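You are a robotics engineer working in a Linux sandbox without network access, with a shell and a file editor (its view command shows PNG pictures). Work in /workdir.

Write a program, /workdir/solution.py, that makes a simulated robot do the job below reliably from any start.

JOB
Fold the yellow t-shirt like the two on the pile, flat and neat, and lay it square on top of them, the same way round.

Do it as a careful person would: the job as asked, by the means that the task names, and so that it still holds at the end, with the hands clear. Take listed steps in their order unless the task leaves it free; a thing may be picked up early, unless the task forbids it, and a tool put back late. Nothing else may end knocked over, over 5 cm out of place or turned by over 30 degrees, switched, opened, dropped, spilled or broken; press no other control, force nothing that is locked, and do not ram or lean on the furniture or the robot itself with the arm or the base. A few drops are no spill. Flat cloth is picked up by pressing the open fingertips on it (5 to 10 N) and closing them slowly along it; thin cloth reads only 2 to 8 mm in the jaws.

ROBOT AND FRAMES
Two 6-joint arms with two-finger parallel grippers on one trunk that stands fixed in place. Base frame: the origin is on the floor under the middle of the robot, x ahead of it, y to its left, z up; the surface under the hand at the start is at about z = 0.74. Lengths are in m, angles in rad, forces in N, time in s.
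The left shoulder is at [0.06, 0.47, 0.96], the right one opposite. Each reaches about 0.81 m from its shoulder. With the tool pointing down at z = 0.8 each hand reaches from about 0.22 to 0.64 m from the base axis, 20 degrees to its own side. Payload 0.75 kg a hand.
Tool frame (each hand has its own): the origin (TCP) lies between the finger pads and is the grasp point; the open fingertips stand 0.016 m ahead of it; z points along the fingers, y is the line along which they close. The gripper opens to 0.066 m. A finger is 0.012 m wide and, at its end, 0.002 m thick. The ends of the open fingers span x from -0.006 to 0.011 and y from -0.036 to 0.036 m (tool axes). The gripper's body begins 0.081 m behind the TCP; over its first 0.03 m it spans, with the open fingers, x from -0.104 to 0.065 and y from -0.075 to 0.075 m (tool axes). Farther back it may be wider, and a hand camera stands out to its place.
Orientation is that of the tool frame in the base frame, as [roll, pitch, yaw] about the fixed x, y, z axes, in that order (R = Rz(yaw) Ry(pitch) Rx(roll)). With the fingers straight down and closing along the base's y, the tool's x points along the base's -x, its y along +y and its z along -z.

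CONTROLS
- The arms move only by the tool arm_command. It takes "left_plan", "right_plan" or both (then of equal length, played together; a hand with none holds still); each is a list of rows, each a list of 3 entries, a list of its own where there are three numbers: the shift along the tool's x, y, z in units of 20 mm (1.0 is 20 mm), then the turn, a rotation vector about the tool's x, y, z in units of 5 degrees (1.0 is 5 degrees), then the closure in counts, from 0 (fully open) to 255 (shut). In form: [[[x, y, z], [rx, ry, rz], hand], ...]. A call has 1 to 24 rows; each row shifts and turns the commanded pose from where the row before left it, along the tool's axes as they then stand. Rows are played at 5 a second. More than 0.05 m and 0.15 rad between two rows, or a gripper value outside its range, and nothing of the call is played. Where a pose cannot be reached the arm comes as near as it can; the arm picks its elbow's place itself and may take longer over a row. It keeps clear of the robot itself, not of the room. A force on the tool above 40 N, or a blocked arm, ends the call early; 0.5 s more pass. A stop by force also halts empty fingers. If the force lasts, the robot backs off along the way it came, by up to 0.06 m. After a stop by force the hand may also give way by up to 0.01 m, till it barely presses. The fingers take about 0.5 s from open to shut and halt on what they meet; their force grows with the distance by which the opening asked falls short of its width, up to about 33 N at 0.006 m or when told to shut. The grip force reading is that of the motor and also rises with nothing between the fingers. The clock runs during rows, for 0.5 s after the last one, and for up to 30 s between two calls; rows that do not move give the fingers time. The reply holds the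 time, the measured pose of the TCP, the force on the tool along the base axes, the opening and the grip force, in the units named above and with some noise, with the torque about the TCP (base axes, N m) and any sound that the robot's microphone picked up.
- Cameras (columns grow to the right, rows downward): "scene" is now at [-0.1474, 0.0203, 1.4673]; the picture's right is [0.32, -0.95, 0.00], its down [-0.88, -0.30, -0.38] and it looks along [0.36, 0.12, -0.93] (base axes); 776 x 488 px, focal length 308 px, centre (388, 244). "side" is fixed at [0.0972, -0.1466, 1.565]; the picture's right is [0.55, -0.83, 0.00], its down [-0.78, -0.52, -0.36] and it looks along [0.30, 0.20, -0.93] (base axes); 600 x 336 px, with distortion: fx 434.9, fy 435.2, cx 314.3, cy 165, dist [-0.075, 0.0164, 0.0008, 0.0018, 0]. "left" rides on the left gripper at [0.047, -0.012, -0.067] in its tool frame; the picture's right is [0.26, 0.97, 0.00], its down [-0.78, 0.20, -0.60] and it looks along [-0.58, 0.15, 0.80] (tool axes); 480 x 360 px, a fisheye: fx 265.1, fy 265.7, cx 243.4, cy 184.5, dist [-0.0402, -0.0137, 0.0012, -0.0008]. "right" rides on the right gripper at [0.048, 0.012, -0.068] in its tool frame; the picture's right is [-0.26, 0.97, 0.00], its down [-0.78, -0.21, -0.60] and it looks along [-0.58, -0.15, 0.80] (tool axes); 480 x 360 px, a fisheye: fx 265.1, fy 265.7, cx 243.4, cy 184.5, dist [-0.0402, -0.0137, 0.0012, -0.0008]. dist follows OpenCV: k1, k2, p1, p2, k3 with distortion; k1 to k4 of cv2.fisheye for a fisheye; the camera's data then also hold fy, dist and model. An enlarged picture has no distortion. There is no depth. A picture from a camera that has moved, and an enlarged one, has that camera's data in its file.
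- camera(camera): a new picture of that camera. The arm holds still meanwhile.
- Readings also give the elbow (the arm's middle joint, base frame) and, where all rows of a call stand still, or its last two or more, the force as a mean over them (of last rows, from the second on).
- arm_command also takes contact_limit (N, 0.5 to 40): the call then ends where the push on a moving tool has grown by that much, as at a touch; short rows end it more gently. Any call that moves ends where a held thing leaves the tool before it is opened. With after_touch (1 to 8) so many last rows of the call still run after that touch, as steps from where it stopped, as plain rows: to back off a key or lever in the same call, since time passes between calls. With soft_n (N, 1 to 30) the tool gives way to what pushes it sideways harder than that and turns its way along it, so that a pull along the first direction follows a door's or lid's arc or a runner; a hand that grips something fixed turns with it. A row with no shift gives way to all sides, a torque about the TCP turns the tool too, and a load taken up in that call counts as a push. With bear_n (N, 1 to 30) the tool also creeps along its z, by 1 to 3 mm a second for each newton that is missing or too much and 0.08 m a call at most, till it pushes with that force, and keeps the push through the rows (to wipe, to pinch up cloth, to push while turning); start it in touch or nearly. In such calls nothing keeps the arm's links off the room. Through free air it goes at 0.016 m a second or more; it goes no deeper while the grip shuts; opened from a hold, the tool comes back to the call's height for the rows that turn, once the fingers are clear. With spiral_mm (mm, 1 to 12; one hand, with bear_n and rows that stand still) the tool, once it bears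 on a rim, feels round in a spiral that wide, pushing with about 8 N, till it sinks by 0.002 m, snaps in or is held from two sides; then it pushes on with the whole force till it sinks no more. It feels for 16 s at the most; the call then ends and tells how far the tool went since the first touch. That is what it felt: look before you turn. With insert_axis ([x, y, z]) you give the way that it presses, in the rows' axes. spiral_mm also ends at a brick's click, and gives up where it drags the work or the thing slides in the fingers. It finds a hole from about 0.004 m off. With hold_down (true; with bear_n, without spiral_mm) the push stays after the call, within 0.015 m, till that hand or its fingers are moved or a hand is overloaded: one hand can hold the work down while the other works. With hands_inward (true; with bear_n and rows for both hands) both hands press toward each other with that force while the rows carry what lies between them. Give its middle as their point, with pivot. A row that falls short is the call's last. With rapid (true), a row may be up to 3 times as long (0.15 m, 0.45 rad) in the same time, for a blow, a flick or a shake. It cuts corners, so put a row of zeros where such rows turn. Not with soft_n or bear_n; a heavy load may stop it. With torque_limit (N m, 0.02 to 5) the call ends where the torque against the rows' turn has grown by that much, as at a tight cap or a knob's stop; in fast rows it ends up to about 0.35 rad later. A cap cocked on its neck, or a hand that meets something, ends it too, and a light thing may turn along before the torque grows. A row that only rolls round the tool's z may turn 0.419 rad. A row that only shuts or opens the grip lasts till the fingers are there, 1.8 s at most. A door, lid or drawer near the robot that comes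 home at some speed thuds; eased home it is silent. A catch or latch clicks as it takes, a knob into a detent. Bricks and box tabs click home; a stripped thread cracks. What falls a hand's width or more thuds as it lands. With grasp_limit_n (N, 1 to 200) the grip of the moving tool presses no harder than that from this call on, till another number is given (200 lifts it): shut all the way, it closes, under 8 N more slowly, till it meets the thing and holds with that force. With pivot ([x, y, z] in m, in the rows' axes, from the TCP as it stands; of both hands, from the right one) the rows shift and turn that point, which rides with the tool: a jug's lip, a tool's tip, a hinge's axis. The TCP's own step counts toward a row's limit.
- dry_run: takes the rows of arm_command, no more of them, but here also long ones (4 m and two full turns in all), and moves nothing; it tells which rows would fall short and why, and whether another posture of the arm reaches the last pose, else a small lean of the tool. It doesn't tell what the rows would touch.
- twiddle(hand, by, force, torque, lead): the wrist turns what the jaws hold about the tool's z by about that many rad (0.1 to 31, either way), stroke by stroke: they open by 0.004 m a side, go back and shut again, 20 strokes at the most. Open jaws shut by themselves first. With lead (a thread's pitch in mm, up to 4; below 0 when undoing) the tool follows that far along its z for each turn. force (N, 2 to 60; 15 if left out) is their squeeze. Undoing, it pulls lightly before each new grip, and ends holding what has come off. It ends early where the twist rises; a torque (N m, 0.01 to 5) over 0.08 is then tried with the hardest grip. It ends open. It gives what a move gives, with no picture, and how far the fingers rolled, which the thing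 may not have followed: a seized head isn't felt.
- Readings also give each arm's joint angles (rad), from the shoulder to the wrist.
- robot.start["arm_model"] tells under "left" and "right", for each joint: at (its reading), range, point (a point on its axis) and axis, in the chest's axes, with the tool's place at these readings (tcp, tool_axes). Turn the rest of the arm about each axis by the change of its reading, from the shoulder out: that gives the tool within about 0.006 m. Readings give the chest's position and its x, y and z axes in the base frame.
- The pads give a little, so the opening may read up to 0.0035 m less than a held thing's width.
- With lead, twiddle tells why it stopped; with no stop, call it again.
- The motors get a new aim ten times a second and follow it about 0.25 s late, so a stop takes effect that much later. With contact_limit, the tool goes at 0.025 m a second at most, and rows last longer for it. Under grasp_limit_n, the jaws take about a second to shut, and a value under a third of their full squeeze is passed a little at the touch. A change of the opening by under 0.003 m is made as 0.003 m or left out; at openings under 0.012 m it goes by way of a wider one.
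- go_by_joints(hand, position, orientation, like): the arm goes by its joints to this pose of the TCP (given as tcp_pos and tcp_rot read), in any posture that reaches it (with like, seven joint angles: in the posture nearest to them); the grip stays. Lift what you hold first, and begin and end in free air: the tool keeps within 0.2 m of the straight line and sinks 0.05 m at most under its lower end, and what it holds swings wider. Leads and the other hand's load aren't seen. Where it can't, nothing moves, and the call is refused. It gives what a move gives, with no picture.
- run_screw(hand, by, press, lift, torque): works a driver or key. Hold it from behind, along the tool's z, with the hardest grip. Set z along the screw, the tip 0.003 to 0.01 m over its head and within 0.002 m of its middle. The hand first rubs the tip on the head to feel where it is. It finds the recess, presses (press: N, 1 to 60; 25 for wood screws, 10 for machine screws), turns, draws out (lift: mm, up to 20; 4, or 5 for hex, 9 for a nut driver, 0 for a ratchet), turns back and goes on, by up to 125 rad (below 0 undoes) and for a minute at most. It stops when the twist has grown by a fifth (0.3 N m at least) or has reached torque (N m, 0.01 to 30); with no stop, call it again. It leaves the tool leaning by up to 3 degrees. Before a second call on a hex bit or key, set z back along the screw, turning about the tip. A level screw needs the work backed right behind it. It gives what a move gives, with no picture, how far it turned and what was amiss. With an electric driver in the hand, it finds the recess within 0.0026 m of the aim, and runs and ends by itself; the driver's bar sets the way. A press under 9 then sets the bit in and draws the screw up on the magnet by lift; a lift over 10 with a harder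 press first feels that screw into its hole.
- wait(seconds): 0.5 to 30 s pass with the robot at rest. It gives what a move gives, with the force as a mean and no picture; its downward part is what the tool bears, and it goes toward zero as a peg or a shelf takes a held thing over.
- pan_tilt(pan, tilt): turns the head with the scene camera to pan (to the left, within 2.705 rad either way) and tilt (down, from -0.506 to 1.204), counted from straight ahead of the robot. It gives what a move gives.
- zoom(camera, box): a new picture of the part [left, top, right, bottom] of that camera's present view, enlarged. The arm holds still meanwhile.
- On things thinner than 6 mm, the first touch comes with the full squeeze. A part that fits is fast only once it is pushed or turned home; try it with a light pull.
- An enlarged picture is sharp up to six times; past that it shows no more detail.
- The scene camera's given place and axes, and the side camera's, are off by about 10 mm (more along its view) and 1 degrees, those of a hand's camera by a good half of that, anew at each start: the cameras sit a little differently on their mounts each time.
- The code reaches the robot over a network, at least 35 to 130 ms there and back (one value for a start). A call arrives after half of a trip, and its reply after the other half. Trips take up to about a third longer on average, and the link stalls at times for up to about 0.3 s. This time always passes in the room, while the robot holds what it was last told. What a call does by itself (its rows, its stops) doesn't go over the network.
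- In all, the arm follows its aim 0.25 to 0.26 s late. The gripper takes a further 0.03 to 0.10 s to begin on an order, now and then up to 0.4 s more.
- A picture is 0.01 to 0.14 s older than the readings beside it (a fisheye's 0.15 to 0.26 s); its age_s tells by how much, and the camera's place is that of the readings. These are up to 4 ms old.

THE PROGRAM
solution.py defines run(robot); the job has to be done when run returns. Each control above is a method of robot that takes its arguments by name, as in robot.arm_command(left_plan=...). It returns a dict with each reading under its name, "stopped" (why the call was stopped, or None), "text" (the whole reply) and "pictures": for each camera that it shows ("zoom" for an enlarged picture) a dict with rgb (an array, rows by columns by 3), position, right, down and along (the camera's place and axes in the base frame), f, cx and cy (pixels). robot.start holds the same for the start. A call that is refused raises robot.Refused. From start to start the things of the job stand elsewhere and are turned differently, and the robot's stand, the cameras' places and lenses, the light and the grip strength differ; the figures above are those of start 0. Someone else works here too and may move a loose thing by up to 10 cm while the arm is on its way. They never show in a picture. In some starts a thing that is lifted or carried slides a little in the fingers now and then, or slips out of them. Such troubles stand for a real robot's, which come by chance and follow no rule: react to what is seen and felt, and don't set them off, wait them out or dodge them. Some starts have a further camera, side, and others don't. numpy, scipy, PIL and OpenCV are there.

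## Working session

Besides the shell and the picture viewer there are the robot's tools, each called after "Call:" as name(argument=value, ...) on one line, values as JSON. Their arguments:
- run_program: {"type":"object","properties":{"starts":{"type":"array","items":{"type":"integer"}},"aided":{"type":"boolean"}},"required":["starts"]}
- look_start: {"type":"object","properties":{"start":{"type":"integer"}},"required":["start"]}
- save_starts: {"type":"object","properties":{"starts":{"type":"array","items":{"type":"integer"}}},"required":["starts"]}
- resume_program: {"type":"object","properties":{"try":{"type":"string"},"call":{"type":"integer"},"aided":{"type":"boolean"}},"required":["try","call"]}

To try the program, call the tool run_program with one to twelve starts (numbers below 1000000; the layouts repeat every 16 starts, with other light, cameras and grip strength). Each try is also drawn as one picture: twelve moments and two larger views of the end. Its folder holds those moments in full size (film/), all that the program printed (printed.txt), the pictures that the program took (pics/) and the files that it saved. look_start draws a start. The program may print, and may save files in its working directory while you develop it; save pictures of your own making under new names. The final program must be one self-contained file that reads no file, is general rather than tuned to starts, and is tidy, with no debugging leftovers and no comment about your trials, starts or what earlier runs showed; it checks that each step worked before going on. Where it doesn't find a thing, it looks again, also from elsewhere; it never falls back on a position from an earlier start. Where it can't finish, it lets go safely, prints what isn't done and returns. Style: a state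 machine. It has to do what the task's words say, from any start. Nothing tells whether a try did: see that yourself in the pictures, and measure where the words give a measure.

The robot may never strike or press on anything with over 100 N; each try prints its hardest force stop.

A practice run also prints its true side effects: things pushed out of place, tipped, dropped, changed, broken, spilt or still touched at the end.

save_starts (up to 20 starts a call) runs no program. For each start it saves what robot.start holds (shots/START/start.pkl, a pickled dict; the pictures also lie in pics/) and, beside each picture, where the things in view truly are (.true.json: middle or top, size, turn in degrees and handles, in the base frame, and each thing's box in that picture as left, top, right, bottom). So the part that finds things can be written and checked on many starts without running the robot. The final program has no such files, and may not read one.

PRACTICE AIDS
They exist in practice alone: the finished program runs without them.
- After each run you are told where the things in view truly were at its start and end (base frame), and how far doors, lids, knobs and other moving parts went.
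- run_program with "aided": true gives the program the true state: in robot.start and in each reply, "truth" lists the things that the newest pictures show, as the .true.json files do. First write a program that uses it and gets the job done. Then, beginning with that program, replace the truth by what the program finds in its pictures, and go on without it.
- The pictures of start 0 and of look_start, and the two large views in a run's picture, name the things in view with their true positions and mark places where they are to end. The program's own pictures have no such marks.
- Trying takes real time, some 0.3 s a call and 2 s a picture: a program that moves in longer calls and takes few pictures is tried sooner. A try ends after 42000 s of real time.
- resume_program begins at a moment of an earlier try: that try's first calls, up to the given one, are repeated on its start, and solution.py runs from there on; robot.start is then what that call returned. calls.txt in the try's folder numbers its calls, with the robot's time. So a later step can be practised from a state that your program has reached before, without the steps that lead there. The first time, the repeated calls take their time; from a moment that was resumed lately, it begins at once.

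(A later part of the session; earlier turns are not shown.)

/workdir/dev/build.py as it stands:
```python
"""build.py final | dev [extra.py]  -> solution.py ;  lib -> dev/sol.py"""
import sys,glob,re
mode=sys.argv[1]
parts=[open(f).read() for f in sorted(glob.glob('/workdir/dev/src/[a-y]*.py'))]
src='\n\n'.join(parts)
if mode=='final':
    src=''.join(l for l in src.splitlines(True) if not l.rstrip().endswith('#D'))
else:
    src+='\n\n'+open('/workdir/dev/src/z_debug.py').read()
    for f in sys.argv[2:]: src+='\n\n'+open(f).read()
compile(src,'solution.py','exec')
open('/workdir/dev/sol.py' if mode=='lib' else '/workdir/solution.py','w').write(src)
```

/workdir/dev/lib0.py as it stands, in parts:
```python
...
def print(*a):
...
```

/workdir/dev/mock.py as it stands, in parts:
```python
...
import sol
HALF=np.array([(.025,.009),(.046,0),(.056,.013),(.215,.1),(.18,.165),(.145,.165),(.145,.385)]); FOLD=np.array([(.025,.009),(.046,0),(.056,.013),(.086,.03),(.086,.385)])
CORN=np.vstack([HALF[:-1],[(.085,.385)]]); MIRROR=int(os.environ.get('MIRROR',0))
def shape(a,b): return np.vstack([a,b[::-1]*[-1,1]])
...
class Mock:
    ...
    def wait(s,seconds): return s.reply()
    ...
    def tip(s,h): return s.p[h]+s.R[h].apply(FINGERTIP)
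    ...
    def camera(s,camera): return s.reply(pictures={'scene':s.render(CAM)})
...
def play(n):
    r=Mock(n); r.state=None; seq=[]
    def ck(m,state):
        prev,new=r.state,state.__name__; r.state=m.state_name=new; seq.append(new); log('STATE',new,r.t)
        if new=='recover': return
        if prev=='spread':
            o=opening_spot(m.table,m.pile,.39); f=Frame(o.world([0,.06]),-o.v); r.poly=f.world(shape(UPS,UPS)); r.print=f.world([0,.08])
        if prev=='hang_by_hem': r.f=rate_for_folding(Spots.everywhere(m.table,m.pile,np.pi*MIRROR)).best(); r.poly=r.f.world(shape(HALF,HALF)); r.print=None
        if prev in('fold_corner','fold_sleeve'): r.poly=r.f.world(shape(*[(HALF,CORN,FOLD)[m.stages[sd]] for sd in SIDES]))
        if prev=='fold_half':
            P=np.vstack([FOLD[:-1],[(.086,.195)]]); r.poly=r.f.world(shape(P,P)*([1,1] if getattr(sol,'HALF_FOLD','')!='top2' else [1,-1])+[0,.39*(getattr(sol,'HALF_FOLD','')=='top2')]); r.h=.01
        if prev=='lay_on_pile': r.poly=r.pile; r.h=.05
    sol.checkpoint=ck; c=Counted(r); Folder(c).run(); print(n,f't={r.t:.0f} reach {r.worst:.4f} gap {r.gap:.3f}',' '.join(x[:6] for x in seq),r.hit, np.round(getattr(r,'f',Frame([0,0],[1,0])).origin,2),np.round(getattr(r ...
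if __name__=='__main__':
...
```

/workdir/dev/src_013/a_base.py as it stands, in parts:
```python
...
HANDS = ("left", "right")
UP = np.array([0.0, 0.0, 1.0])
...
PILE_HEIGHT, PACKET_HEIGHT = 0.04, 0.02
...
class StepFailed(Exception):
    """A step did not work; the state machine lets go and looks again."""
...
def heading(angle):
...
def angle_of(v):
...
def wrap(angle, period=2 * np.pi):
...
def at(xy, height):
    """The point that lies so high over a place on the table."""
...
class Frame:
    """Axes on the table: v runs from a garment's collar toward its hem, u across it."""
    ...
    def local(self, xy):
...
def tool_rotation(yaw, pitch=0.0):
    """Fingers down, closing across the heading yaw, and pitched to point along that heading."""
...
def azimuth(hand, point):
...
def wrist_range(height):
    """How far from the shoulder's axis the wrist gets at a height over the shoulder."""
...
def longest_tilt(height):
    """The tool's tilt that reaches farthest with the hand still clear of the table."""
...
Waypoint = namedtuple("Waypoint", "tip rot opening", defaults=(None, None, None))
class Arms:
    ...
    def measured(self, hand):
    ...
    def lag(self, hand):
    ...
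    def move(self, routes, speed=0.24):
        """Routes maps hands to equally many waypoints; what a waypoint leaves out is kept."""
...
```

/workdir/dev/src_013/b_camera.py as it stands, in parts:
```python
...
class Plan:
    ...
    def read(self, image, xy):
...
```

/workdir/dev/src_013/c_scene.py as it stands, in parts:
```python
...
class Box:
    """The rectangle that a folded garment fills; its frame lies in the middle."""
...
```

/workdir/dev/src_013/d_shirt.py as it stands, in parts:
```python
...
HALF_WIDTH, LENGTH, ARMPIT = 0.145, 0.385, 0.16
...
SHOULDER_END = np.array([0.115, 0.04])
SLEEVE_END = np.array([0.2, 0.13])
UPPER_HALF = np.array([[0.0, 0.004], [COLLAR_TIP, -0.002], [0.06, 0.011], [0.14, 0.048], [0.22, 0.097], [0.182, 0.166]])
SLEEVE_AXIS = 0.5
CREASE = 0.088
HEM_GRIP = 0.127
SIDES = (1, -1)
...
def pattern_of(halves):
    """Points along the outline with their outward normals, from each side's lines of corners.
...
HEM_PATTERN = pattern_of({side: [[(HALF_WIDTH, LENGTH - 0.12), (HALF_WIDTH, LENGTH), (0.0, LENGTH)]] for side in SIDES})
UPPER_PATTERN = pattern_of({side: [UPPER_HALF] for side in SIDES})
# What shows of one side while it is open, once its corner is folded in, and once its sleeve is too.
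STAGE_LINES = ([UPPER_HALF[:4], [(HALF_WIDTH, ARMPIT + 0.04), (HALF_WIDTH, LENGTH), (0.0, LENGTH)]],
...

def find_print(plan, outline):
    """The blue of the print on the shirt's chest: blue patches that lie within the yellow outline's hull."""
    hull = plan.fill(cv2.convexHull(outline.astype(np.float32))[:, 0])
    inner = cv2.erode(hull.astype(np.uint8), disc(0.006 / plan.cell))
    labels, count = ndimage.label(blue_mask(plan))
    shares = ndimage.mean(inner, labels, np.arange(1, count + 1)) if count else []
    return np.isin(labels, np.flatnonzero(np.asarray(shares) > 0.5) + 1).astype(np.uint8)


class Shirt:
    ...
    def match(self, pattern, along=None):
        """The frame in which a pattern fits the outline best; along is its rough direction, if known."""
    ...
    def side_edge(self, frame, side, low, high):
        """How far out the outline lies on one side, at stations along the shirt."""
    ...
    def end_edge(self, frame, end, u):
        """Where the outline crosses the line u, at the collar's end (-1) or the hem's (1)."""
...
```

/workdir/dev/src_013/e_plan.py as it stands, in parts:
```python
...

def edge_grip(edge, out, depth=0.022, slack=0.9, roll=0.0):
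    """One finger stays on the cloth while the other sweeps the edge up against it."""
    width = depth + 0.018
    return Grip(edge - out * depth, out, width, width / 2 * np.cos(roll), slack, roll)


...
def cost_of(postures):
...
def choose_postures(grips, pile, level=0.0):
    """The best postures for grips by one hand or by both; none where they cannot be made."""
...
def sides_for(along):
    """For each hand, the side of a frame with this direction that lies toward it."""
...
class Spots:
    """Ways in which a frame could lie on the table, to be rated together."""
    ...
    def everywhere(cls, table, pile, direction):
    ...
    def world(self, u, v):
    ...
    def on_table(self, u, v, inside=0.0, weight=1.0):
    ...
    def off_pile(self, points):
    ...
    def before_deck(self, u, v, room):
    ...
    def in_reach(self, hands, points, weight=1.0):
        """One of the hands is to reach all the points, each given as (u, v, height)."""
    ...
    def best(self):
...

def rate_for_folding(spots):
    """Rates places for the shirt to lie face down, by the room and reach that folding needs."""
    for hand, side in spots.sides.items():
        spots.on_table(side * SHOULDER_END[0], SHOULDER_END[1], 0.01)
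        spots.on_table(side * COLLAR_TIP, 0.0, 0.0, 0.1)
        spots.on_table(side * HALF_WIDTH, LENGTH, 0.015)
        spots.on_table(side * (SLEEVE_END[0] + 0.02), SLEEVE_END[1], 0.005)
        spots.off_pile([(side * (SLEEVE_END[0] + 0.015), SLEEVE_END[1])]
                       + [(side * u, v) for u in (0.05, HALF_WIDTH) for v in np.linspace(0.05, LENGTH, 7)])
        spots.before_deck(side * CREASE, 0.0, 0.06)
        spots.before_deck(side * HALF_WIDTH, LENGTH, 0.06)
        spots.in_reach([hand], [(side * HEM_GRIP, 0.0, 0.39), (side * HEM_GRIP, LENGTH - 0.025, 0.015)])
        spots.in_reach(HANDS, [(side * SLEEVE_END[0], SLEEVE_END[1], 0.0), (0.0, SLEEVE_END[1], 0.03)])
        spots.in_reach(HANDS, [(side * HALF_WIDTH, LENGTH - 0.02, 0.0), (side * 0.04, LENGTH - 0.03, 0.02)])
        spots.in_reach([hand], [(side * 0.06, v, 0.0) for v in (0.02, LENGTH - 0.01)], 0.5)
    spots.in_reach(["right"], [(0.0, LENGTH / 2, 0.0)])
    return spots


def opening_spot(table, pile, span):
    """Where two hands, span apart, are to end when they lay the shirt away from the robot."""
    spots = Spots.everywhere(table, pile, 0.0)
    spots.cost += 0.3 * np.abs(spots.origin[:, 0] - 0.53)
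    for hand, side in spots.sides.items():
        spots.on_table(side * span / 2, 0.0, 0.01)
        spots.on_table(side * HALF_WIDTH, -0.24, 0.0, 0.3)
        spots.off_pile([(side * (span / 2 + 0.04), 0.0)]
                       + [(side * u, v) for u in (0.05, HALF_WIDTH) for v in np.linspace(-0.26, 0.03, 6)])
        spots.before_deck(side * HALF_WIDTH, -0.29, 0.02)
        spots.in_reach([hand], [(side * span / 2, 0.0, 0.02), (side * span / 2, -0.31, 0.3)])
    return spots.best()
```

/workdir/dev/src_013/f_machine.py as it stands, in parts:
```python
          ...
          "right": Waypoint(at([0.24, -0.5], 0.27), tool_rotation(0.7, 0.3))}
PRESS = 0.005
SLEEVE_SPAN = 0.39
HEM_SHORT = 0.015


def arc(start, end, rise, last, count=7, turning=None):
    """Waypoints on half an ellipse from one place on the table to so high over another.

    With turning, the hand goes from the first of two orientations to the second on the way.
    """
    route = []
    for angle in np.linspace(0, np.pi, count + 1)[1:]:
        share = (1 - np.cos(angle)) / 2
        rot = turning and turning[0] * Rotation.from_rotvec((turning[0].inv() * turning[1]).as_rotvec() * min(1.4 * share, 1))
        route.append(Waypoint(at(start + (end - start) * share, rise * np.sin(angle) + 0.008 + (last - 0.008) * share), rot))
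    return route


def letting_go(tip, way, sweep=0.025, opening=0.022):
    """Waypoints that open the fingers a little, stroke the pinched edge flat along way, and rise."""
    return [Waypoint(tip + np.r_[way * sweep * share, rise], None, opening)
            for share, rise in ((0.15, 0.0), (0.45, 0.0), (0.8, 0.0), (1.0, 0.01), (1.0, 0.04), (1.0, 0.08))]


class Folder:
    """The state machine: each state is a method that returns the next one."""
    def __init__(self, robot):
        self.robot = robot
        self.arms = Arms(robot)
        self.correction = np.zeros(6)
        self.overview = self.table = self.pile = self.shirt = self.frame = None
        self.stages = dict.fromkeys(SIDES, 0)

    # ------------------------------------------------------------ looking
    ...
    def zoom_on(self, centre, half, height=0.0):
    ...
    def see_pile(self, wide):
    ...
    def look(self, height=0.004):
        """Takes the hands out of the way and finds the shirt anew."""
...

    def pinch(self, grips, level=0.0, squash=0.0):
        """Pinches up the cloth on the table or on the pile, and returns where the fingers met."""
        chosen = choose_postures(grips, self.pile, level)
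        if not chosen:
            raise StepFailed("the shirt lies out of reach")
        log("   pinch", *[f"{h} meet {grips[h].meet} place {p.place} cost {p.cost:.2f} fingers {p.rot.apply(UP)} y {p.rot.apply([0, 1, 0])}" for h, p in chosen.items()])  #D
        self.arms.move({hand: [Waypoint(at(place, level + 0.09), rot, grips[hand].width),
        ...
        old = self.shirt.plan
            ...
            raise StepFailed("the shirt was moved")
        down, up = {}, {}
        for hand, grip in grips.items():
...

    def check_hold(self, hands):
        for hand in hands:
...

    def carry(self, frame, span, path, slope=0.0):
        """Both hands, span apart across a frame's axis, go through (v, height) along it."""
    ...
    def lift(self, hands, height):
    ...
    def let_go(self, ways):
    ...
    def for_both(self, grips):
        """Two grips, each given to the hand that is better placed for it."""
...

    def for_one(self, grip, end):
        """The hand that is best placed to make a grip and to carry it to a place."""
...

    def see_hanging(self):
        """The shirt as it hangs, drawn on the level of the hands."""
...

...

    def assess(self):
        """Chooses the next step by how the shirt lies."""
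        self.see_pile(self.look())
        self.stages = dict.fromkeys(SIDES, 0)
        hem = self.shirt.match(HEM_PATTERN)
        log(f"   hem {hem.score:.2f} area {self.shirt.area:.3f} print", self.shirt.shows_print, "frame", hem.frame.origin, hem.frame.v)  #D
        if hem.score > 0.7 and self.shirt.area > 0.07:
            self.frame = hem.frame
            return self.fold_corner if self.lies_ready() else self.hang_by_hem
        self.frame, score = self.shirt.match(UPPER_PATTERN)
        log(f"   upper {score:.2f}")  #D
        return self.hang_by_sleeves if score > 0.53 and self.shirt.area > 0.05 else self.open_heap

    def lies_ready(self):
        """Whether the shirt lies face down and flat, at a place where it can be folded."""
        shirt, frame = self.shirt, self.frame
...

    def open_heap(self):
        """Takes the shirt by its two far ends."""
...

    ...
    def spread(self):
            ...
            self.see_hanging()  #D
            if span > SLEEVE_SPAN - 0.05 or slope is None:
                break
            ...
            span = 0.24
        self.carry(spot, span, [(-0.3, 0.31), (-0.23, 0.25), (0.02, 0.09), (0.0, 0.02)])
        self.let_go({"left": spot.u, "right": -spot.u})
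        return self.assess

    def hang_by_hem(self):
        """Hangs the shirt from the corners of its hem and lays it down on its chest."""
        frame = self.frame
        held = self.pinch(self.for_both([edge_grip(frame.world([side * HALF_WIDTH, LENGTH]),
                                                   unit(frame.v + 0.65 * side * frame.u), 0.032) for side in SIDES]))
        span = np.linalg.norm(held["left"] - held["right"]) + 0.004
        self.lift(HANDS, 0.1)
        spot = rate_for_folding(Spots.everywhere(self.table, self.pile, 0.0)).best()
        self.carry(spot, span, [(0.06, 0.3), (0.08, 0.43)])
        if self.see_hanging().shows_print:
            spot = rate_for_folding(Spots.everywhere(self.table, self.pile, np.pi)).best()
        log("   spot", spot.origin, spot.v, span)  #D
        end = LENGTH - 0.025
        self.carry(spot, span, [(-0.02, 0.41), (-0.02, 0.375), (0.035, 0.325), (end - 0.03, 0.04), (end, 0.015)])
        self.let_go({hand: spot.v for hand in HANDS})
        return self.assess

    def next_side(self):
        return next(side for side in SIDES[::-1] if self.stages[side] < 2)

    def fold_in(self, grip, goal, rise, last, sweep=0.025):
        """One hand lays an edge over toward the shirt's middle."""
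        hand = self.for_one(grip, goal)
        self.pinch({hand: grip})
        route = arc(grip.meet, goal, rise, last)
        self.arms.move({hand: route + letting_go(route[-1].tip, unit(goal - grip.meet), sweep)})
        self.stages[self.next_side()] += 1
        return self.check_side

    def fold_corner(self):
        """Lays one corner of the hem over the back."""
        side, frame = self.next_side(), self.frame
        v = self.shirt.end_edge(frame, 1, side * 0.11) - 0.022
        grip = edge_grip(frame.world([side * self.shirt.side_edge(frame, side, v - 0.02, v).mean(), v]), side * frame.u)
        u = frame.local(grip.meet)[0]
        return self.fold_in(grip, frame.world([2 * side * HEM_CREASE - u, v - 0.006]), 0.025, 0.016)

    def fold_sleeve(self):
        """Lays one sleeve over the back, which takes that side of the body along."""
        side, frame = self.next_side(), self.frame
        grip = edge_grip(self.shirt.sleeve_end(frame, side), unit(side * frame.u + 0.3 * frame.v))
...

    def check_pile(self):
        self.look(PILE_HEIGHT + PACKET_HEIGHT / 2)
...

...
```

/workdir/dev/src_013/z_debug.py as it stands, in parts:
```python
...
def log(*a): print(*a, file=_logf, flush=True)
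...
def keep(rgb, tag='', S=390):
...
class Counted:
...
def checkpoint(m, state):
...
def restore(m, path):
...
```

View /workdir/tmp/a.jpg

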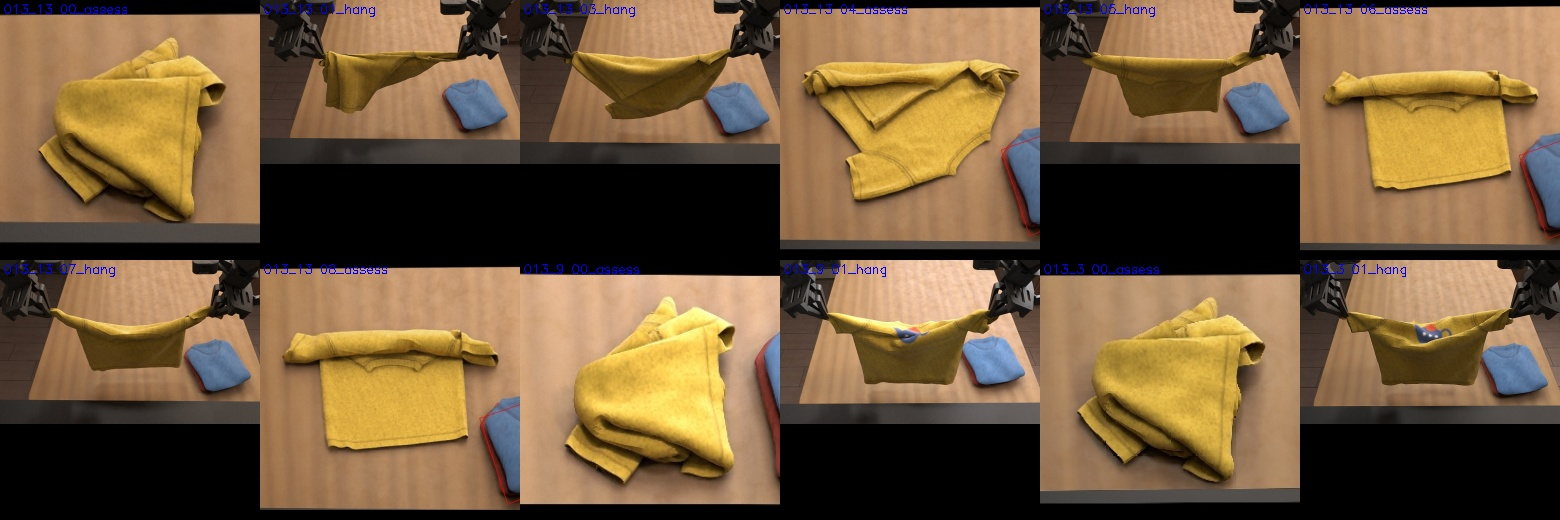

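```bash
cd /workdir; python3 - <<'EOF'
p='dev/src/d_shirt.py'; s=open(p).read()
a=s.index('# What shows of one side'); b=s.index('def find_print')
s=s[:a]+'''COLLAR_PATTERN = pattern_of({side: [UPPER_HALF[:4]] for side in SIDES})


'''+s[b:]
s=s.replace("CREASE = 0.088","CREASE = 0.092")
open(p,'w').write(s)

p='dev/src/e_plan.py'; s=open(p).read()
s=s.replace("def edge_grip(edge, out, depth=0.022, slack=0.9, roll=0.0):","def edge_grip(edge, out, depth=0.022, slack=0.9, roll=0.1):")
a=s.index('def rate_for_folding'); b=s.index('def opening_spot')
s=s[:a]+'''def tucking_path(side):
    """The (u, height) of a held crease while the far side is laid down and the body laid over it."""
    return [(side * u, height) for u, height in TUCK]


def strip_spot(table, pile, side, collar_hand, hem_hand):
    """Where the shirt is to lie with its sides tucked under, its collar away from the robot."""
    spots = Spots.everywhere(table, pile, np.pi)
    for edge in SIDES:
        spots.on_table(edge * (CREASE + 0.02), 0.0, 0.005)
        spots.on_table(edge * (CREASE + 0.02), LENGTH, 0.005)
        spots.off_pile([(edge * (CREASE + 0.03), v) for v in np.linspace(0.0, LENGTH, 8)])
        spots.before_deck(edge * CREASE, LENGTH, 0.07)
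    for hand, v in ((collar_hand, 0.045), (hem_hand, LENGTH - 0.025)):
        spots.in_reach([hand], [(u, v, height) for u, height in tucking_path(side)])
    for hand, edge in spots.sides.items():
        spots.in_reach([hand], [(edge * 0.03, HALF_LENGTH, 0.0)])
        spots.off_pile([(edge * (CREASE + 0.06), HALF_LENGTH)])
    return spots.best(), spots.cost.min()


def hem_spot(table, pile, direction):
    """Where the shirt is to lie when it is laid down from its hem."""
    spots = Spots.everywhere(table, pile, direction)
    for hand, side in spots.sides.items():
        spots.on_table(side * SHOULDER_END[0], SHOULDER_END[1], 0.01)
        spots.on_table(side * HALF_WIDTH, LENGTH, 0.015)
        spots.off_pile([(side * SLEEVE_END[0], SLEEVE_END[1])]
                       + [(side * u, v) for u in (0.05, HALF_WIDTH) for v in np.linspace(0.05, LENGTH, 7)])
        spots.before_deck(side * CREASE, 0.0, 0.06)
        spots.before_deck(side * HALF_WIDTH, LENGTH, 0.07)
        spots.in_reach([hand], [(side * HEM_GRIP, 0.0, 0.39), (side * HEM_GRIP, LENGTH - 0.025, 0.015)])
    return spots.best()


'''+s[b:]
open(p,'w').write(s)

p='dev/src/f_machine.py'; s=open(p).read()
s=s.replace("        self.stages = dict.fromkeys(SIDES, 0)\n","")
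s=s.replace("HEM_SHORT = 0.015\n","")
a=s.index('def arc('); b=s.index('def letting_go')
s=s[:a]+s[b:]
a=s.index('        down, up = {}, {}'); b=s.index('    def check_hold')
s=s[:a]+'''        drift = {hand: 0.7 * self.arms.lag(hand)[:2] for hand in grips}
        tipped = {hand: grip.width / 2 * np.sin(grip.roll) for hand, grip in grips.items()}
        self.arms.move({hand: [Waypoint(at(chosen[hand].place - drift[hand], level + tipped[hand] + rise))
                               for rise in (0.016, 0.005, -0.002)] for hand in grips})
        routes = {}
        for hand, grip in grips.items():
            start = self.arms.aim[hand].tip
            low = self.arms.measured(hand).tip[2] - PRESS
            routes[hand] = [Waypoint(np.r_[start[:2], low])]
            for share in np.linspace(0, 1, CLOSING_ROWS + 1)[1:]:
                xy = start[:2] + (grip.meet - chosen[hand].place) * share
                routes[hand].append(Waypoint(np.r_[xy, low + (0.003 - tipped[hand]) * share], None, grip.width * (1 - share)))
            routes[hand].append(Waypoint(at(xy, level + 0.03), None, 0.0))
        if STUDY: self.arms.move({h: r[:1] for h, r in routes.items()}); [keep(self.robot.camera(camera=h)["pictures"][h]["rgb"], "down") for h in grips]; routes = {h: r[1:] for h, r in routes.items()}  #D
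        try:
            self.arms.move(routes)
        except StepFailed:
            self.arms.move({hand: [Waypoint(self.arms.aim[hand].tip + 0.002 * UP, None, 0.0), route[-1]]
                            for hand, route in routes.items()})
        if STUDY: [keep(self.robot.camera(camera=h)["pictures"][h]["rgb"], "shut") for h in grips]  #D
        self.check_hold(grips)
        return {hand: grip.meet for hand, grip in grips.items()}

'''+s[b:]
s=s.replace("def pinch(self, grips, level=0.0, squash=0.0):","def pinch(self, grips, level=0.0):").replace("PRESS = 0.005","PRESS = 0.011\nCLOSING_ROWS = 5")
a=s.index('    def for_one('); b=s.index('    def see_hanging')
s=s[:a]+s[b:]
a=s.index('    def assess('); b=s.index('    def open_heap(')
s=s[:a]+'''    def assess(self):
        """Chooses the next step by how the shirt lies."""
        self.see_pile(self.look())
        hem = self.shirt.match(HEM_PATTERN)
        log(f"   hem {hem.score:.2f} area {self.shirt.area:.3f} print", self.shirt.shows_print, "frame", hem.frame.origin, hem.frame.v)  #D
        if hem.score > 0.7 and self.shirt.area > 0.06:
            collar = self.shirt.match(COLLAR_PATTERN, hem.frame.v)
            log(f"   collar {collar.score:.2f} at", hem.frame.local(collar.frame.origin), collar.frame.v)  #D
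            self.frame, self.collar = hem.frame, collar.frame
            return self.hang_by_crease if collar.score > 0.7 and self.shirt.shows_print else self.hang_by_hem
        self.frame, score = self.shirt.match(UPPER_PATTERN)
        log(f"   upper {score:.2f}")  #D
        return self.hang_by_sleeves if score > 0.53 and self.shirt.area > 0.05 else self.open_heap

'''+s[b:]
s=s.replace("if span > SLEEVE_SPAN - 0.05 or slope is None:","if span > SLEEVE_SPAN - 0.035 or slope is None:")
s=s.replace('''        self.carry(spot, span, [(-0.3, 0.31), (-0.23, 0.25), (0.02, 0.09), (0.0, 0.02)])
''','''        self.spot, self.span = spot, span
        return self.lay_open

    def lay_open(self):
        """Lays the body down away from the robot, then draws back, which turns the collar out from under it."""
        spot = self.spot
        self.carry(spot, self.span, LAY_OPEN)
''')
a=s.index('    def hang_by_hem('); b=s.index('    def check_pile(')
s=s[:a]+'''    def hang_by_hem(self):
        """Hangs the shirt from the corners of its hem and lays it down on its back."""
        frame = self.frame
        held = self.pinch(self.for_both([edge_grip(frame.world([side * HEM_GRIP, LENGTH]), frame.v) for side in SIDES]))
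        span = np.linalg.norm(held["left"] - held["right"]) + 0.004
        self.lift(HANDS, 0.1)
        spot = hem_spot(self.table, self.pile, 0.0)
        self.carry(spot, span, [(0.06, 0.3), (0.08, 0.43)])
        if not self.see_hanging().shows_print:
            spot = hem_spot(self.table, self.pile, np.pi)
        log("   spot", spot.origin, spot.v, span)  #D
        end = LENGTH - 0.02
        self.carry(spot, span, [(-0.02, 0.41), (-0.02, 0.38), (0.035, 0.33), (end - 0.03, 0.04), (end, 0.015)])
        self.let_go({hand: spot.v for hand in HANDS})
        return self.assess

    def hang_by_crease(self):
        """Takes the shirt at both ends of the line along which one side is to be folded under."""
        options = []
        for side, (collar_hand, hem_hand) in itertools.product(SIDES, (HANDS, HANDS[::-1])):
            shoulder = self.collar.world([side * CREASE, self.shirt.end_edge(self.collar, -1, side * CREASE)])
            hem = self.frame.world([side * CREASE, self.shirt.end_edge(self.frame, 1, side * CREASE)])
            grips = {collar_hand: edge_grip(shoulder, -self.collar.v, SHOULDER_DEPTH), hem_hand: edge_grip(hem, self.frame.v, HEM_DEPTH)}
            postures = choose_postures(grips, self.pile)
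            if postures and (grips["left"].meet - grips["right"].meet)[1] > -0.1:
                spot, cost = strip_spot(self.table, self.pile, side, collar_hand, hem_hand)
                log("   option", side, collar_hand, f"{cost_of(postures.values()):.2f} {cost:.2f}", spot.origin, spot.v)  #D
                options.append((cost_of(postures.values()) + 10 * cost, side, grips, spot))
        if not options:
            raise StepFailed("the shirt lies out of reach")
        _, self.side, grips, self.spot = min(options, key=lambda option: option[0])
        self.pinch(grips)
        self.ends = dict(zip(grips, (0.026 + SHOULDER_DEPTH, LENGTH - HEM_DEPTH)))
        return self.tuck_sides

    def along_crease(self, frame, path, speed=0.24):
        """The hands at the crease's ends go through (u, height) across a frame."""
        routes = {}
        for (hand, v), end in zip(self.ends.items(), (-1, 1)):
            yaw = azimuth(hand, frame.world([0.0, v]))
            square = angle_of(frame.u) + np.pi * (frame.u @ heading(yaw) < 0)
            rot = tool_rotation(square + np.clip(wrap(yaw - square), -0.4, 0.4), 0.35)
            routes[hand] = [Waypoint(at(frame.world([u, v + end * TAUT]), height), rot) for u, height in path]
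        self.arms.move(routes, speed)
        self.check_hold(HANDS)

    def tuck_sides(self):
        """Lets the shirt hang from the crease, lays its far side down and the body over that."""
        path = tucking_path(self.side)
        self.lift(HANDS, 0.08)
        self.along_crease(self.spot, [(self.side * 0.04, 0.2), path[0]])
        keep(self.zoom_on(self.spot.world([0, .2]), .2, .2).rgb, "crease"); checkpoint(self, self.lay_strip)  #D
        return self.lay_strip()

    def lay_strip(self):
        path = tucking_path(self.side)
        self.along_crease(self.spot, path[1:3], 0.18); keep(self.zoom_on(self.spot.world([0, .2]), .2, .1).rgb, "turn"); path = path[2:]  #D
        self.along_crease(self.spot, path[1:], 0.18)
        self.let_go({hand: end * self.spot.v for hand, end in zip(self.ends, (-1, 1))})
        return self.check_strip

    def check_strip(self):
        self.see_pile(self.look(0.008))
        box = Box(self.shirt.outline, self.spot.v)
        self.frame = Frame(box.frame.world([0.0, box.frame.local(box.outline)[:, 1].min()]), box.frame.v)
        log("   strip", box.size, self.frame.origin, self.frame.v, "ends", *[f"{self.shirt.end_edge(self.frame, e, 0.0):.3f}" for e in (-1, 1)])  #D
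        for side in SIDES: log("   edge", side, (1000 * self.shirt.side_edge(self.frame, side, 0.04, 0.37)[::3]).round())  #D
        return self.take_strip

    def take_strip(self):
        """Takes the strip by both sides at half its length."""
        frame, grips = self.frame, {}
        for hand, side in sides_for(frame.v).items():
            edge = self.shirt.side_edge(frame, side, HALF_LENGTH - 0.01, HALF_LENGTH + 0.01).mean()
            grips[hand] = edge_grip(frame.world([side * edge, HALF_LENGTH]), side * frame.u, SIDE_DEPTH, 0.15, SIDE_ROLL)
        held = self.pinch(grips)
        self.span = np.linalg.norm(held["left"] - held["right"])
        return self.lay_on_pile

    def lay_on_pile(self):
        """Lifts the strip, so that it hangs folded in half, and lays it on the pile, collar first."""
        pile, length = self.pile.frame, HALF_LENGTH - 0.006
        turn = Rotation.from_rotvec(UP * wrap(angle_of(pile.v) - angle_of(self.frame.v)))
        rots = {hand: turn * self.arms.aim[hand].rot for hand in HANDS}
        end = length / 2
        path = [(-end - 0.015, length + 0.03), (-end - 0.015, length - 0.01), (-end + 0.015, length - 0.04),
                (end - 0.04, 0.05), (end - 0.008, 0.02)]
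        laying = {hand: [Waypoint(at(pile.world([side * self.span / 2, v]), PILE_HEIGHT + height), rots[hand]) for v, height in path]
                  for hand, side in sides_for(pile.v).items()}
        self.lift(HANDS, 0.27)
        keep(self.zoom_on(self.frame.world([0, .2]), 0.14, 0.17).rgb, "packet")  #D
        self.arms.move({hand: route[:1] for hand, route in laying.items()})
        keep(self.zoom_on(pile.origin, 0.16, 0.15).rgb, "over")  #D
        self.check_hold(HANDS)
        self.arms.move({hand: route[1:] for hand, route in laying.items()}, 0.15)
        keep(self.zoom_on(pile.origin, 0.15, 0.06).rgb, "laid")  #D
        self.arms.move({hand: letting_go(self.arms.aim[hand].tip, side * pile.u, 0.045, 0.03) for hand, side in sides_for(pile.v).items()})
        return self.check_pile

'''+s[b:]
open(p,'w').write(s)

p='dev/src/z_debug.py'; s=open(p).read()
s+='''
class Still:
    """answers moves with the present reading, to rebuild the commanded pose after a resume"""
    def __init__(s, r): s.r = r
    def arm_command(s, **k): return s.r
def resumed(robot, run, n, ck=None):
    c = Counted(robot, n); m = Folder(c) if 'left_tcp_pos' in robot.start else None
    if m is None: c.start = c.wait(seconds=.5); m = Folder(c)
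    reading = c.start; state = restore(m, f'/workdir/runs/{run}/ck{(n if ck is None else ck):03d}.pkl'); m.arms.reading = reading
    return m, state
def go(m, state, stop=()):
    try:
        while state:
            checkpoint(m, state)
            if state.__name__ in stop: break
            state = state()
    except Exception:
        import traceback; log(traceback.format_exc())
'''
open(p,'w').write(s)
EOF
cat > dev/x_par.py <<'EOF'
STUDY=False; HALF_LENGTH=.205; SHOULDER_DEPTH=.018; HEM_DEPTH=.026; TAUT=.004; SIDE_DEPTH=.03; SIDE_ROLL=.5
LAY_OPEN=[(-0.3,0.31),(-0.23,0.25),(0.05,0.125),(0.03,0.085),(-0.035,0.02)]
TUCK=[(0.09,0.34),(0.06,0.28),(-0.1,0.181),(-0.06,0.145),(0.05,0.04),(0.085,0.015)]
EOF
cat > dev/x_e.py <<'EOF'
STUDY=True
def run(robot):
    m,_=resumed(robot,'013_start9',23,15)
    m.spot,m.span=Frame([.53,0],[1,0]),.39; m.spot=opening_spot(m.table,m.pile,.39)
    for h,s in zip(HANDS,SIDES): m.arms.aim[h]=Waypoint(at(m.spot.world([s*.195,-.25]),.34),tool_rotation(angle_of(-s*m.spot.u)+s*.17,.35),0.)
    go(m,m.lay_open,('take_strip','hang_by_hem','open_heap','hang_by_sleeves'))
EOF
python3 - <<'EOF'
p='/workdir/dev/mock.py'; s=open(p).read()
a=s.index("        if prev=='spread':"); b=s.index("    sol.checkpoint=ck")
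s=s[:a]+'''        if prev=='lay_open':
            f=Frame(m.spot.world([0,.06]),-m.spot.v); H=HALF.copy(); H[-1,1]=.27
            if MIRROR: f=hem_spot(m.table,m.pile,0.); H=HALF
            r.poly=f.world(shape(H,H)); r.print=f.world([0,.08])
        if prev=='lay_strip': r.f=m.spot; r.poly=r.f.world(shape(FOLD,FOLD)); r.print=r.f.world([0,.08])
        if prev=='lay_on_pile': r.poly=r.pile; r.h=.05; r.print=None
'''+s[b:]
s=s.replace("HALF=np.array([(.025,.009),(.046,0),(.056,.013),(.215,.1)","HALF=np.array([(.025,.004),(.046,0),(.056,.011),(.14,.048),(.215,.1)")
open(p,'w').write(s)
EOF
python3 dev/build.py lib dev/x_par.py; rm -f tmp/log.txt; time python3 dev/mock.py 0 5 11 3 13 1 2 7 8 14 15 10 2>&1 | cut -c1-330; grep FAILED tmp/log.txt | sort | uniq -c;  grep "===\|option\|hem \|collar" tmp/log.txt | head -30
```

```text
0 t=71 reach 0.0000 gap 0.009 survey assess open_h spread lay_op assess hang_b tuck_s lay_st check_ take_s lay_on check_ {} [0.65 0.05] [-1.  0.]
5 t=260 reach 0.0000 gap 0.001 survey assess open_h spread lay_op assess hang_b tuck_s lay_st check_ take_s lay_on recove assess hang_b assess hang_b assess hang_b assess hang_b assess hang_b assess hang_b assess hang_b assess hang_b assess hang_b {} [0.65 0.05] [-1.  0.]
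11 t=258 reach 0.0000 gap 0.001 survey assess open_h spread lay_op assess hang_b tuck_s lay_st check_ take_s lay_on recove assess hang_b assess hang_b assess hang_b assess hang_b assess hang_b assess hang_b assess hang_b assess hang_b assess hang_b {} [0.65 0.05] [-1.  0.]
3 t=264 reach 0.0001 gap 0.001 survey assess open_h spread lay_op assess hang_b tuck_s lay_st check_ take_s lay_on recove assess hang_b assess hang_b assess hang_b assess hang_b assess hang_b assess hang_b assess hang_b assess hang_b assess hang_b {('pile', 'take_strip', 'right'): np.float64(0.012)} [ 0.65 -0.05] [-1.  0.]
13 t=72 reach 0.0000 gap 0.016 survey assess open_h spread lay_op assess hang_b tuck_s lay_st check_ take_s lay_on check_ {('deck', 'lay_on_pile', 'left'): np.float64(0.008)} [0.65 0.05] [-1.  0.]
1 t=265 reach 0.0001 gap 0.003 survey assess open_h spread lay_op assess hang_b tuck_s lay_st check_ take_s lay_on recove assess hang_b assess hang_b assess hang_b assess hang_b assess hang_b assess hang_b assess hang_b assess hang_b assess hang_b {} [0.67 0.08] [-1.  0.]
2 t=112 reach 0.0001 gap 0.067 survey assess open_h spread lay_op assess hang_b tuck_s lay_st recove assess hang_b tuck_s lay_st recove assess hang_b tuck_s lay_st recove assess hang_b tuck_s lay_st {} [0. 0.] [1. 0.]
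7 t=76 reach 0.0000 gap 0.020 survey assess open_h spread lay_op assess hang_b tuck_s lay_st check_ take_s lay_on recove assess hang_b recove assess hang_b recove assess hang_b {('table', 'hang_by_crease', 'left'): np.float64(0.005)} [ 0.66 -0.1 ] [-1.  0.]
8 t=72 reach 0.0002 gap 0.038 survey assess open_h spread lay_op assess hang_b tuck_s lay_st check_ take_s lay_on check_ {('pile', 'take_strip', 'right'): np.float64(0.01)} [0.65 0.13] [-1.  0.]
14 t=264 reach 0.0000 gap -0.005 survey assess open_h spread lay_op assess hang_b tuck_s lay_st check_ take_s lay_on recove assess hang_b assess hang_b assess hang_b assess hang_b assess hang_b assess hang_b assess hang_b assess hang_b assess hang_b {('pile', 'open_heap', 'right'): np.float64(0.012)} [0.65 0.12] [-1.  0.]
15 t=71 reach 0.0000 gap 0.014 survey assess open_h spread lay_op assess hang_b tuck_s lay_st check_ take_s lay_on check_ {('pile', 'open_heap', 'right'): np.float64(0.004)} [0.65 0.12] [-1.  0.]
10 t=47 reach 0.0000 gap 0.025 survey assess open_h spread lay_op assess hang_b recove assess hang_b recove assess hang_b recove assess hang_b {} [0. 0.] [1. 0.]
      1    FAILED the left hand cannot reach [ 0.443 -0.235  1.009]
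      1    FAILED the left hand cannot reach [ 0.446 -0.234  1.009]
      1    FAILED the left hand cannot reach [ 0.495 -0.219  1.01 ]
      1    FAILED the left hand cannot reach [ 0.505 -0.234  1.009]
      1    FAILED the left hand cannot reach [ 0.552 -0.171  1.009]
      1    FAILED the left hand cannot reach [ 0.581 -0.161  1.009]
      4    FAILED the left hand cannot reach [0.664 0.034 0.755]
      7    FAILED the shirt lies out of reach
=== 0
   hem 0.41 area 0.028 print False frame [0.264 0.237] [ 0.097 -0.995]
   hem 0.96 area 0.083 print True frame [0.703 0.03 ] [-1.  0.]
   collar 0.99 at [-0.     0.115] [-1.    -0.002]
   option 1 right 0.60 0.02 [ 0.64 -0.12] [-0.819  0.574]
   option -1 left 0.47 0.00 [0.65 0.05] [-1.  0.]
=== 5
   hem 0.44 area 0.031 print False frame [0.305 0.27 ] [ 0.311 -0.951]
   hem 0.96 area 0.082 print True frame [ 0.703 -0.02 ] [-1. -0.]
   collar 0.99 at [0.    0.115] [-1.     0.001]
   option 1 right 0.45 0.02 [ 0.65 -0.11] [-0.906  0.423]
   option -1 left 0.58 0.00 [0.65 0.05] [-1.  0.]
   hem 0.78 area 0.064 print True frame [0.41  0.348] [ 0. -1.]
   collar 0.55 at [0.164 0.207] [-0.255 -0.967]
STATE hang_by_hem 65.00000000000001
   hem 0.78 area 0.064 print True frame [0.41  0.348] [ 0. -1.]
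   collar 0.55 at [0.164 0.207] [-0.255 -0.967]
STATE hang_by_hem 87.00000000000001
   hem 0.78 area 0.064 print True frame [0.41  0.348] [ 0. -1.]
   collar 0.55 at [0.164 0.207] [-0.255 -0.967]
STATE hang_by_hem 109.00000000000001
   hem 0.78 area 0.064 print True frame [0.41  0.348] [ 0. -1.]
   collar 0.55 at [0.164 0.207] [-0.255 -0.967]
STATE hang_by_hem 131.00000000000003
   hem 0.78 area 0.064 print True frame [0.41  0.348] [ 0. -1.]
   collar 0.55 at [0.164 0.207] [-0.255 -0.967]
STATE hang_by_hem 153.00000000000003
   hem 0.78 area 0.064 print True frame [0.41  0.348] [ 0. -1.]
   collar 0.55 at [0.164 0.207] [-0.255 -0.967]
STATE hang_by_hem 175.00000000000003
real	1m13.094s
user	1m37.637s
sys	0m2.071s
```

```bash
cd /workdir; cat > tmp/t10.py <<'EOF'
import sys; sys.path.insert(0,'/workdir/dev')
from off import *
t=np.linspace(0,1.57,158)
for h in (0,.02,.04,.06,.08,.1,.13,.15,.18,.2,.23,.27,.3,.35,.4,.45):
    r=wrist_range(h+.2157*np.cos(t)-.22)+.2157*np.sin(t); lt=longest_tilt(h)
    print(h,round(t[r.argmax()],2),round(r.max(),3),'now',round(lt,2),round(float(wrist_range(h+.2157*np.cos(lt)-.22)+.2157*np.sin(lt)),3))
import pickle
d=pickle.load(open('/workdir/shots/0/start.pkl','rb')); print(d['arm_model']['left'])
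EOF
python3 tmp/t10.py; python3 dev/build.py dev dev/x_par.py dev/x_e.py
```

```text
0 1.02 0.74 now 0.8 0.731
0.02 1.06 0.752 now 0.9 0.746
0.04 1.11 0.762 now 0.98 0.759
0.06 1.15 0.772 now 1.05 0.77
0.08 1.19 0.78 now 1.07 0.778
0.1 1.23 0.788 now 1.09 0.784
0.13 1.29 0.797 now 1.13 0.792
0.15 1.33 0.803 now 1.15 0.796
0.18 1.39 0.809 now 1.18 0.799
0.2 1.43 0.812 now 1.21 0.8
0.23 1.5 0.815 now 1.24 0.8
0.27 1.57 0.814 now 1.29 0.798
0.3 1.57 0.811 now 1.32 0.795
0.35 1.57 0.802 now 1.38 0.788
0.4 1.57 0.789 now 1.44 0.778
0.45 1.57 0.771 now 1.5 0.764
{'at': [0.91839, 0.34523, 0.0, 1.24058, 0.0, 1.57202, 0.9149], 'range': [[-3.05433, 3.05433], [-1.81514, 1.22173], [0.0, 0.0], [0.03491, 3.10669], [-3.05433, 3.05433], [-1.8326, 2.19911], [-3.05433, 3.05433]], 'point': [[0.06, 0.47, -0.048], [0.06, 0.47, 0.0], [0.06, 0.47, 0.0], [0.1557, 0.3448, 0.2621], [0.2771, 0.1859, 0.2591], [0.3378, 0.1064, 0.2576], [0.3367, 0.1078, 0.1529]], 'axis': [[0.0, 0.0, -1.0], [0.7946, 0.6071, 0.0], [0.0, 0.0, 0.0], [0.7946, 0.6071, 0.0], [-0.607, 0.7945, 0.0151], [0.7946, 0.6071, 0.0], [0.0099, -0.0129, 0.9999]], 'slides': [False, False, False, False, False, False, False], 'tcp': [0.3359, 0.109, 0.0579], 'tool_axes': [[-1.0, 0.0026, 0.0091], [0.0027, 0.9999, 0.0129], [-0.0091, 0.0129, -0.9999]]}
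```

Call:
resume_program(try="013_start9", call=23, aided=true)

```text
start 9: the program ran to its end; ended at 55 s after 26 calls; force stops 0; side effects: none; picture: runs/014_start9/film.png
truly, at the start (base frame, m): yellow t-shirt middle [0.379, -0.071, 0.763], its own corners (two of the hem, then the upper outer ends) [[0.293, -0.102, 0.742], [0.37, -0.151, 0.755], [0.445, -0.151, 0.752], [0.331, 0.025, 0.741]], the middle of its top edge [0.489, -0.091, 0.755], 24% lying open; folded blue t-shirt middle [0.375, -0.293, 0.77], turned -79.0 degrees; folded red t-shirt middle [0.379, -0.283, 0.75], turned -81.0 degrees
truly, at the end (base frame, m): yellow t-shirt middle [0.486, -0.02, 0.749], its own corners (two of the hem, then the upper outer ends) [[0.32, 0.142, 0.742], [0.312, -0.082, 0.747], [0.559, -0.199, 0.755], [0.476, -0.055, 0.741]], the middle of its top edge [0.652, -0.01, 0.748], 56% lying open; folded blue t-shirt middle [0.375, -0.293, 0.77], turned -79.0 degrees; folded red t-shirt middle [0.379, -0.283, 0.75], turned -81.0 degrees
```

```bash
cd /workdir; cut -c1-230 runs/014_start9/log.txt; python3 dev/pick.py 4 380 014_start9:0,1,2,3,4,5,6,7
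```

```text
STATE lay_open call=23 t=24.9 real=295
  . t=28.5 real=361 n=14 l:[0.494 0.195 0.75 ] lag[ -1   0 -10] F[12 -5 -7] o=4.0 r:[ 0.494 -0.195  0.75 ] lag[ -1   0 -10] F[12  6 -8] o=3.6
  . t=30.3 real=388 n=6 l:[0.49  0.219 0.827] lag[ -5  -1 -13] F[ 2 -1 -7] o=21.8 r:[ 0.487 -0.22   0.828] lag[ -8   0 -12] F[ 0  1 -6] o=21.6
STATE assess call=25 t=30.3 real=388
  . t=32.9 real=394 n=10 l:[0.24  0.499 1.004] lag[ 0 -1 -6] F[ 1  1 -4] o=31.8 r:[ 0.24  -0.499  1.002] lag[ 0  1 -8] F[-1  0 -5] o=31.6
   truth look [[0.347, 0.151, 0.742], [0.345, -0.142, 0.749], [0.494, -0.208, 0.751], [0.498, 0.194, 0.745]] [0.594, -0.017, 0.742] open 0.63 top 0.776
   hem 0.95 area 0.075 print True frame [0.726 0.002] [-1.    -0.001]
   collar 0.86 at [0.105 0.144] [-0.934  0.358]
STATE hang_by_crease call=29 t=32.9 real=399
   option 1 right 0.33 0.02 [ 0.65 -0.12] [-0.866  0.5  ]
   option -1 right 0.77 0.04 [ 0.6  -0.14] [-0.707  0.707]
   pinch right meet [ 0.508 -0.173] place [ 0.523 -0.183] cost 0.18 fingers [ 0.081  0.3   -0.951] y [-0.843  0.53   0.095] left meet [ 0.368 -0.09 ] place [ 0.346 -0.095] cost 0.15 fingers [ 0.163 -0.264 -0.951] y [0.963 0.252 0.
  . t=37.5 real=411 n=15 r:[ 0.521 -0.184  0.786] lag[-2 -1  1] F[-7 -5  4] o=36.8 l:[ 0.347 -0.094  0.786] lag[1 1 1] F[-8 16  3] o=43.8
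  . t=38.8 real=428 n=3 r:[ 0.523 -0.182  0.745] lag[-1  1  5] F[-10  -5   8] o=36.8 l:[ 0.348 -0.096  0.743] lag[2 0 3] F[-4 11  5] o=43.8
  . t=39.5 real=446 n=1 r:[ 0.526 -0.18   0.744] lag[ 2  2 10] F[-10  -5  14] o=36.8 l:[ 0.348 -0.097  0.744] lag[ 2 -2 11] F[-7 15 15] o=43.8
  . t=41.5 real=493 n=6 r:[ 0.507 -0.173  0.759] lag[ -2   0 -11] F[12  6 -6] o=3.2 l:[ 0.367 -0.087  0.752] lag[ -1   4 -18] F[ 10 -19  -7] o=3.2
STATE tuck_sides call=38 t=41.5 real=499
  . t=42.5 real=525 n=2 l:[ 0.367 -0.086  0.798] lag[ -1   5 -22] F[ 2 -4 -6] o=3.2 r:[ 0.505 -0.174  0.805] lag[ -4  -1 -15] F[ 1  0 -7] o=3.2
  . t=44.7 real=596 n=8 r:[ 0.553 -0.145  1.063] lag[-17  33 -17] F[-3  5 -4] o=3.2 l:[ 0.31  -0.006  1.08 ] lag[19 11  0] F[-1 10 -8] o=3.2
STATE lay_strip call=41 t=44.7 real=600
  . t=47.0 real=669 n=8 r:[0.64  0.014 0.918] lag[-25  27  -3] F[-14  -6   2] o=3.2 l:[0.392 0.15  0.919] lag[ 7  2 -2] F[13 -8  0] o=3.2
  . t=49.8 real=732 n=11 r:[ 0.553 -0.148  0.746] lag[-20  25  -9] F[ 8 12 -3] o=3.2 l:[ 0.312 -0.006  0.759] lag[19  6  4] F[1 6 3] o=3.2
  . t=51.6 real=759 n=6 r:[ 0.589 -0.186  0.818] lag[ -6   0 -17] F[ 2  1 -6] o=22.2 l:[0.272 0.005 0.823] lag[  0   5 -12] F[ 0 -1 -7] o=22.4
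STATE check_strip call=45 t=51.6 real=759
  . t=54.7 real=767 n=13 l:[0.238 0.499 1.005] lag[-2 -1 -5] F[-3 -1 -5] o=32.2 r:[ 0.242 -0.501  1.008] lag[ 2 -1 -2] F[ 2 -1  0] o=32.2
   truth look [[0.32, 0.142, 0.742], [0.312, -0.082, 0.747], [0.559, -0.199, 0.755], [0.476, -0.055, 0.741]] [0.652, -0.01, 0.748] open 0.56 top 0.776
   strip [0.278 0.335] [ 0.646 -0.057] [-0.982  0.191] ends 0.000 0.341
   edge 1 [   96.   162.   143.    84.    84.    84.    84.    83.    83.    86.    46. -1000.]
   edge -1 [   70.    75.    78.    84.    93.   105.   114.   123.   135.   147.   155. -1000.]
STATE take_strip call=49 t=54.7 real=771
```

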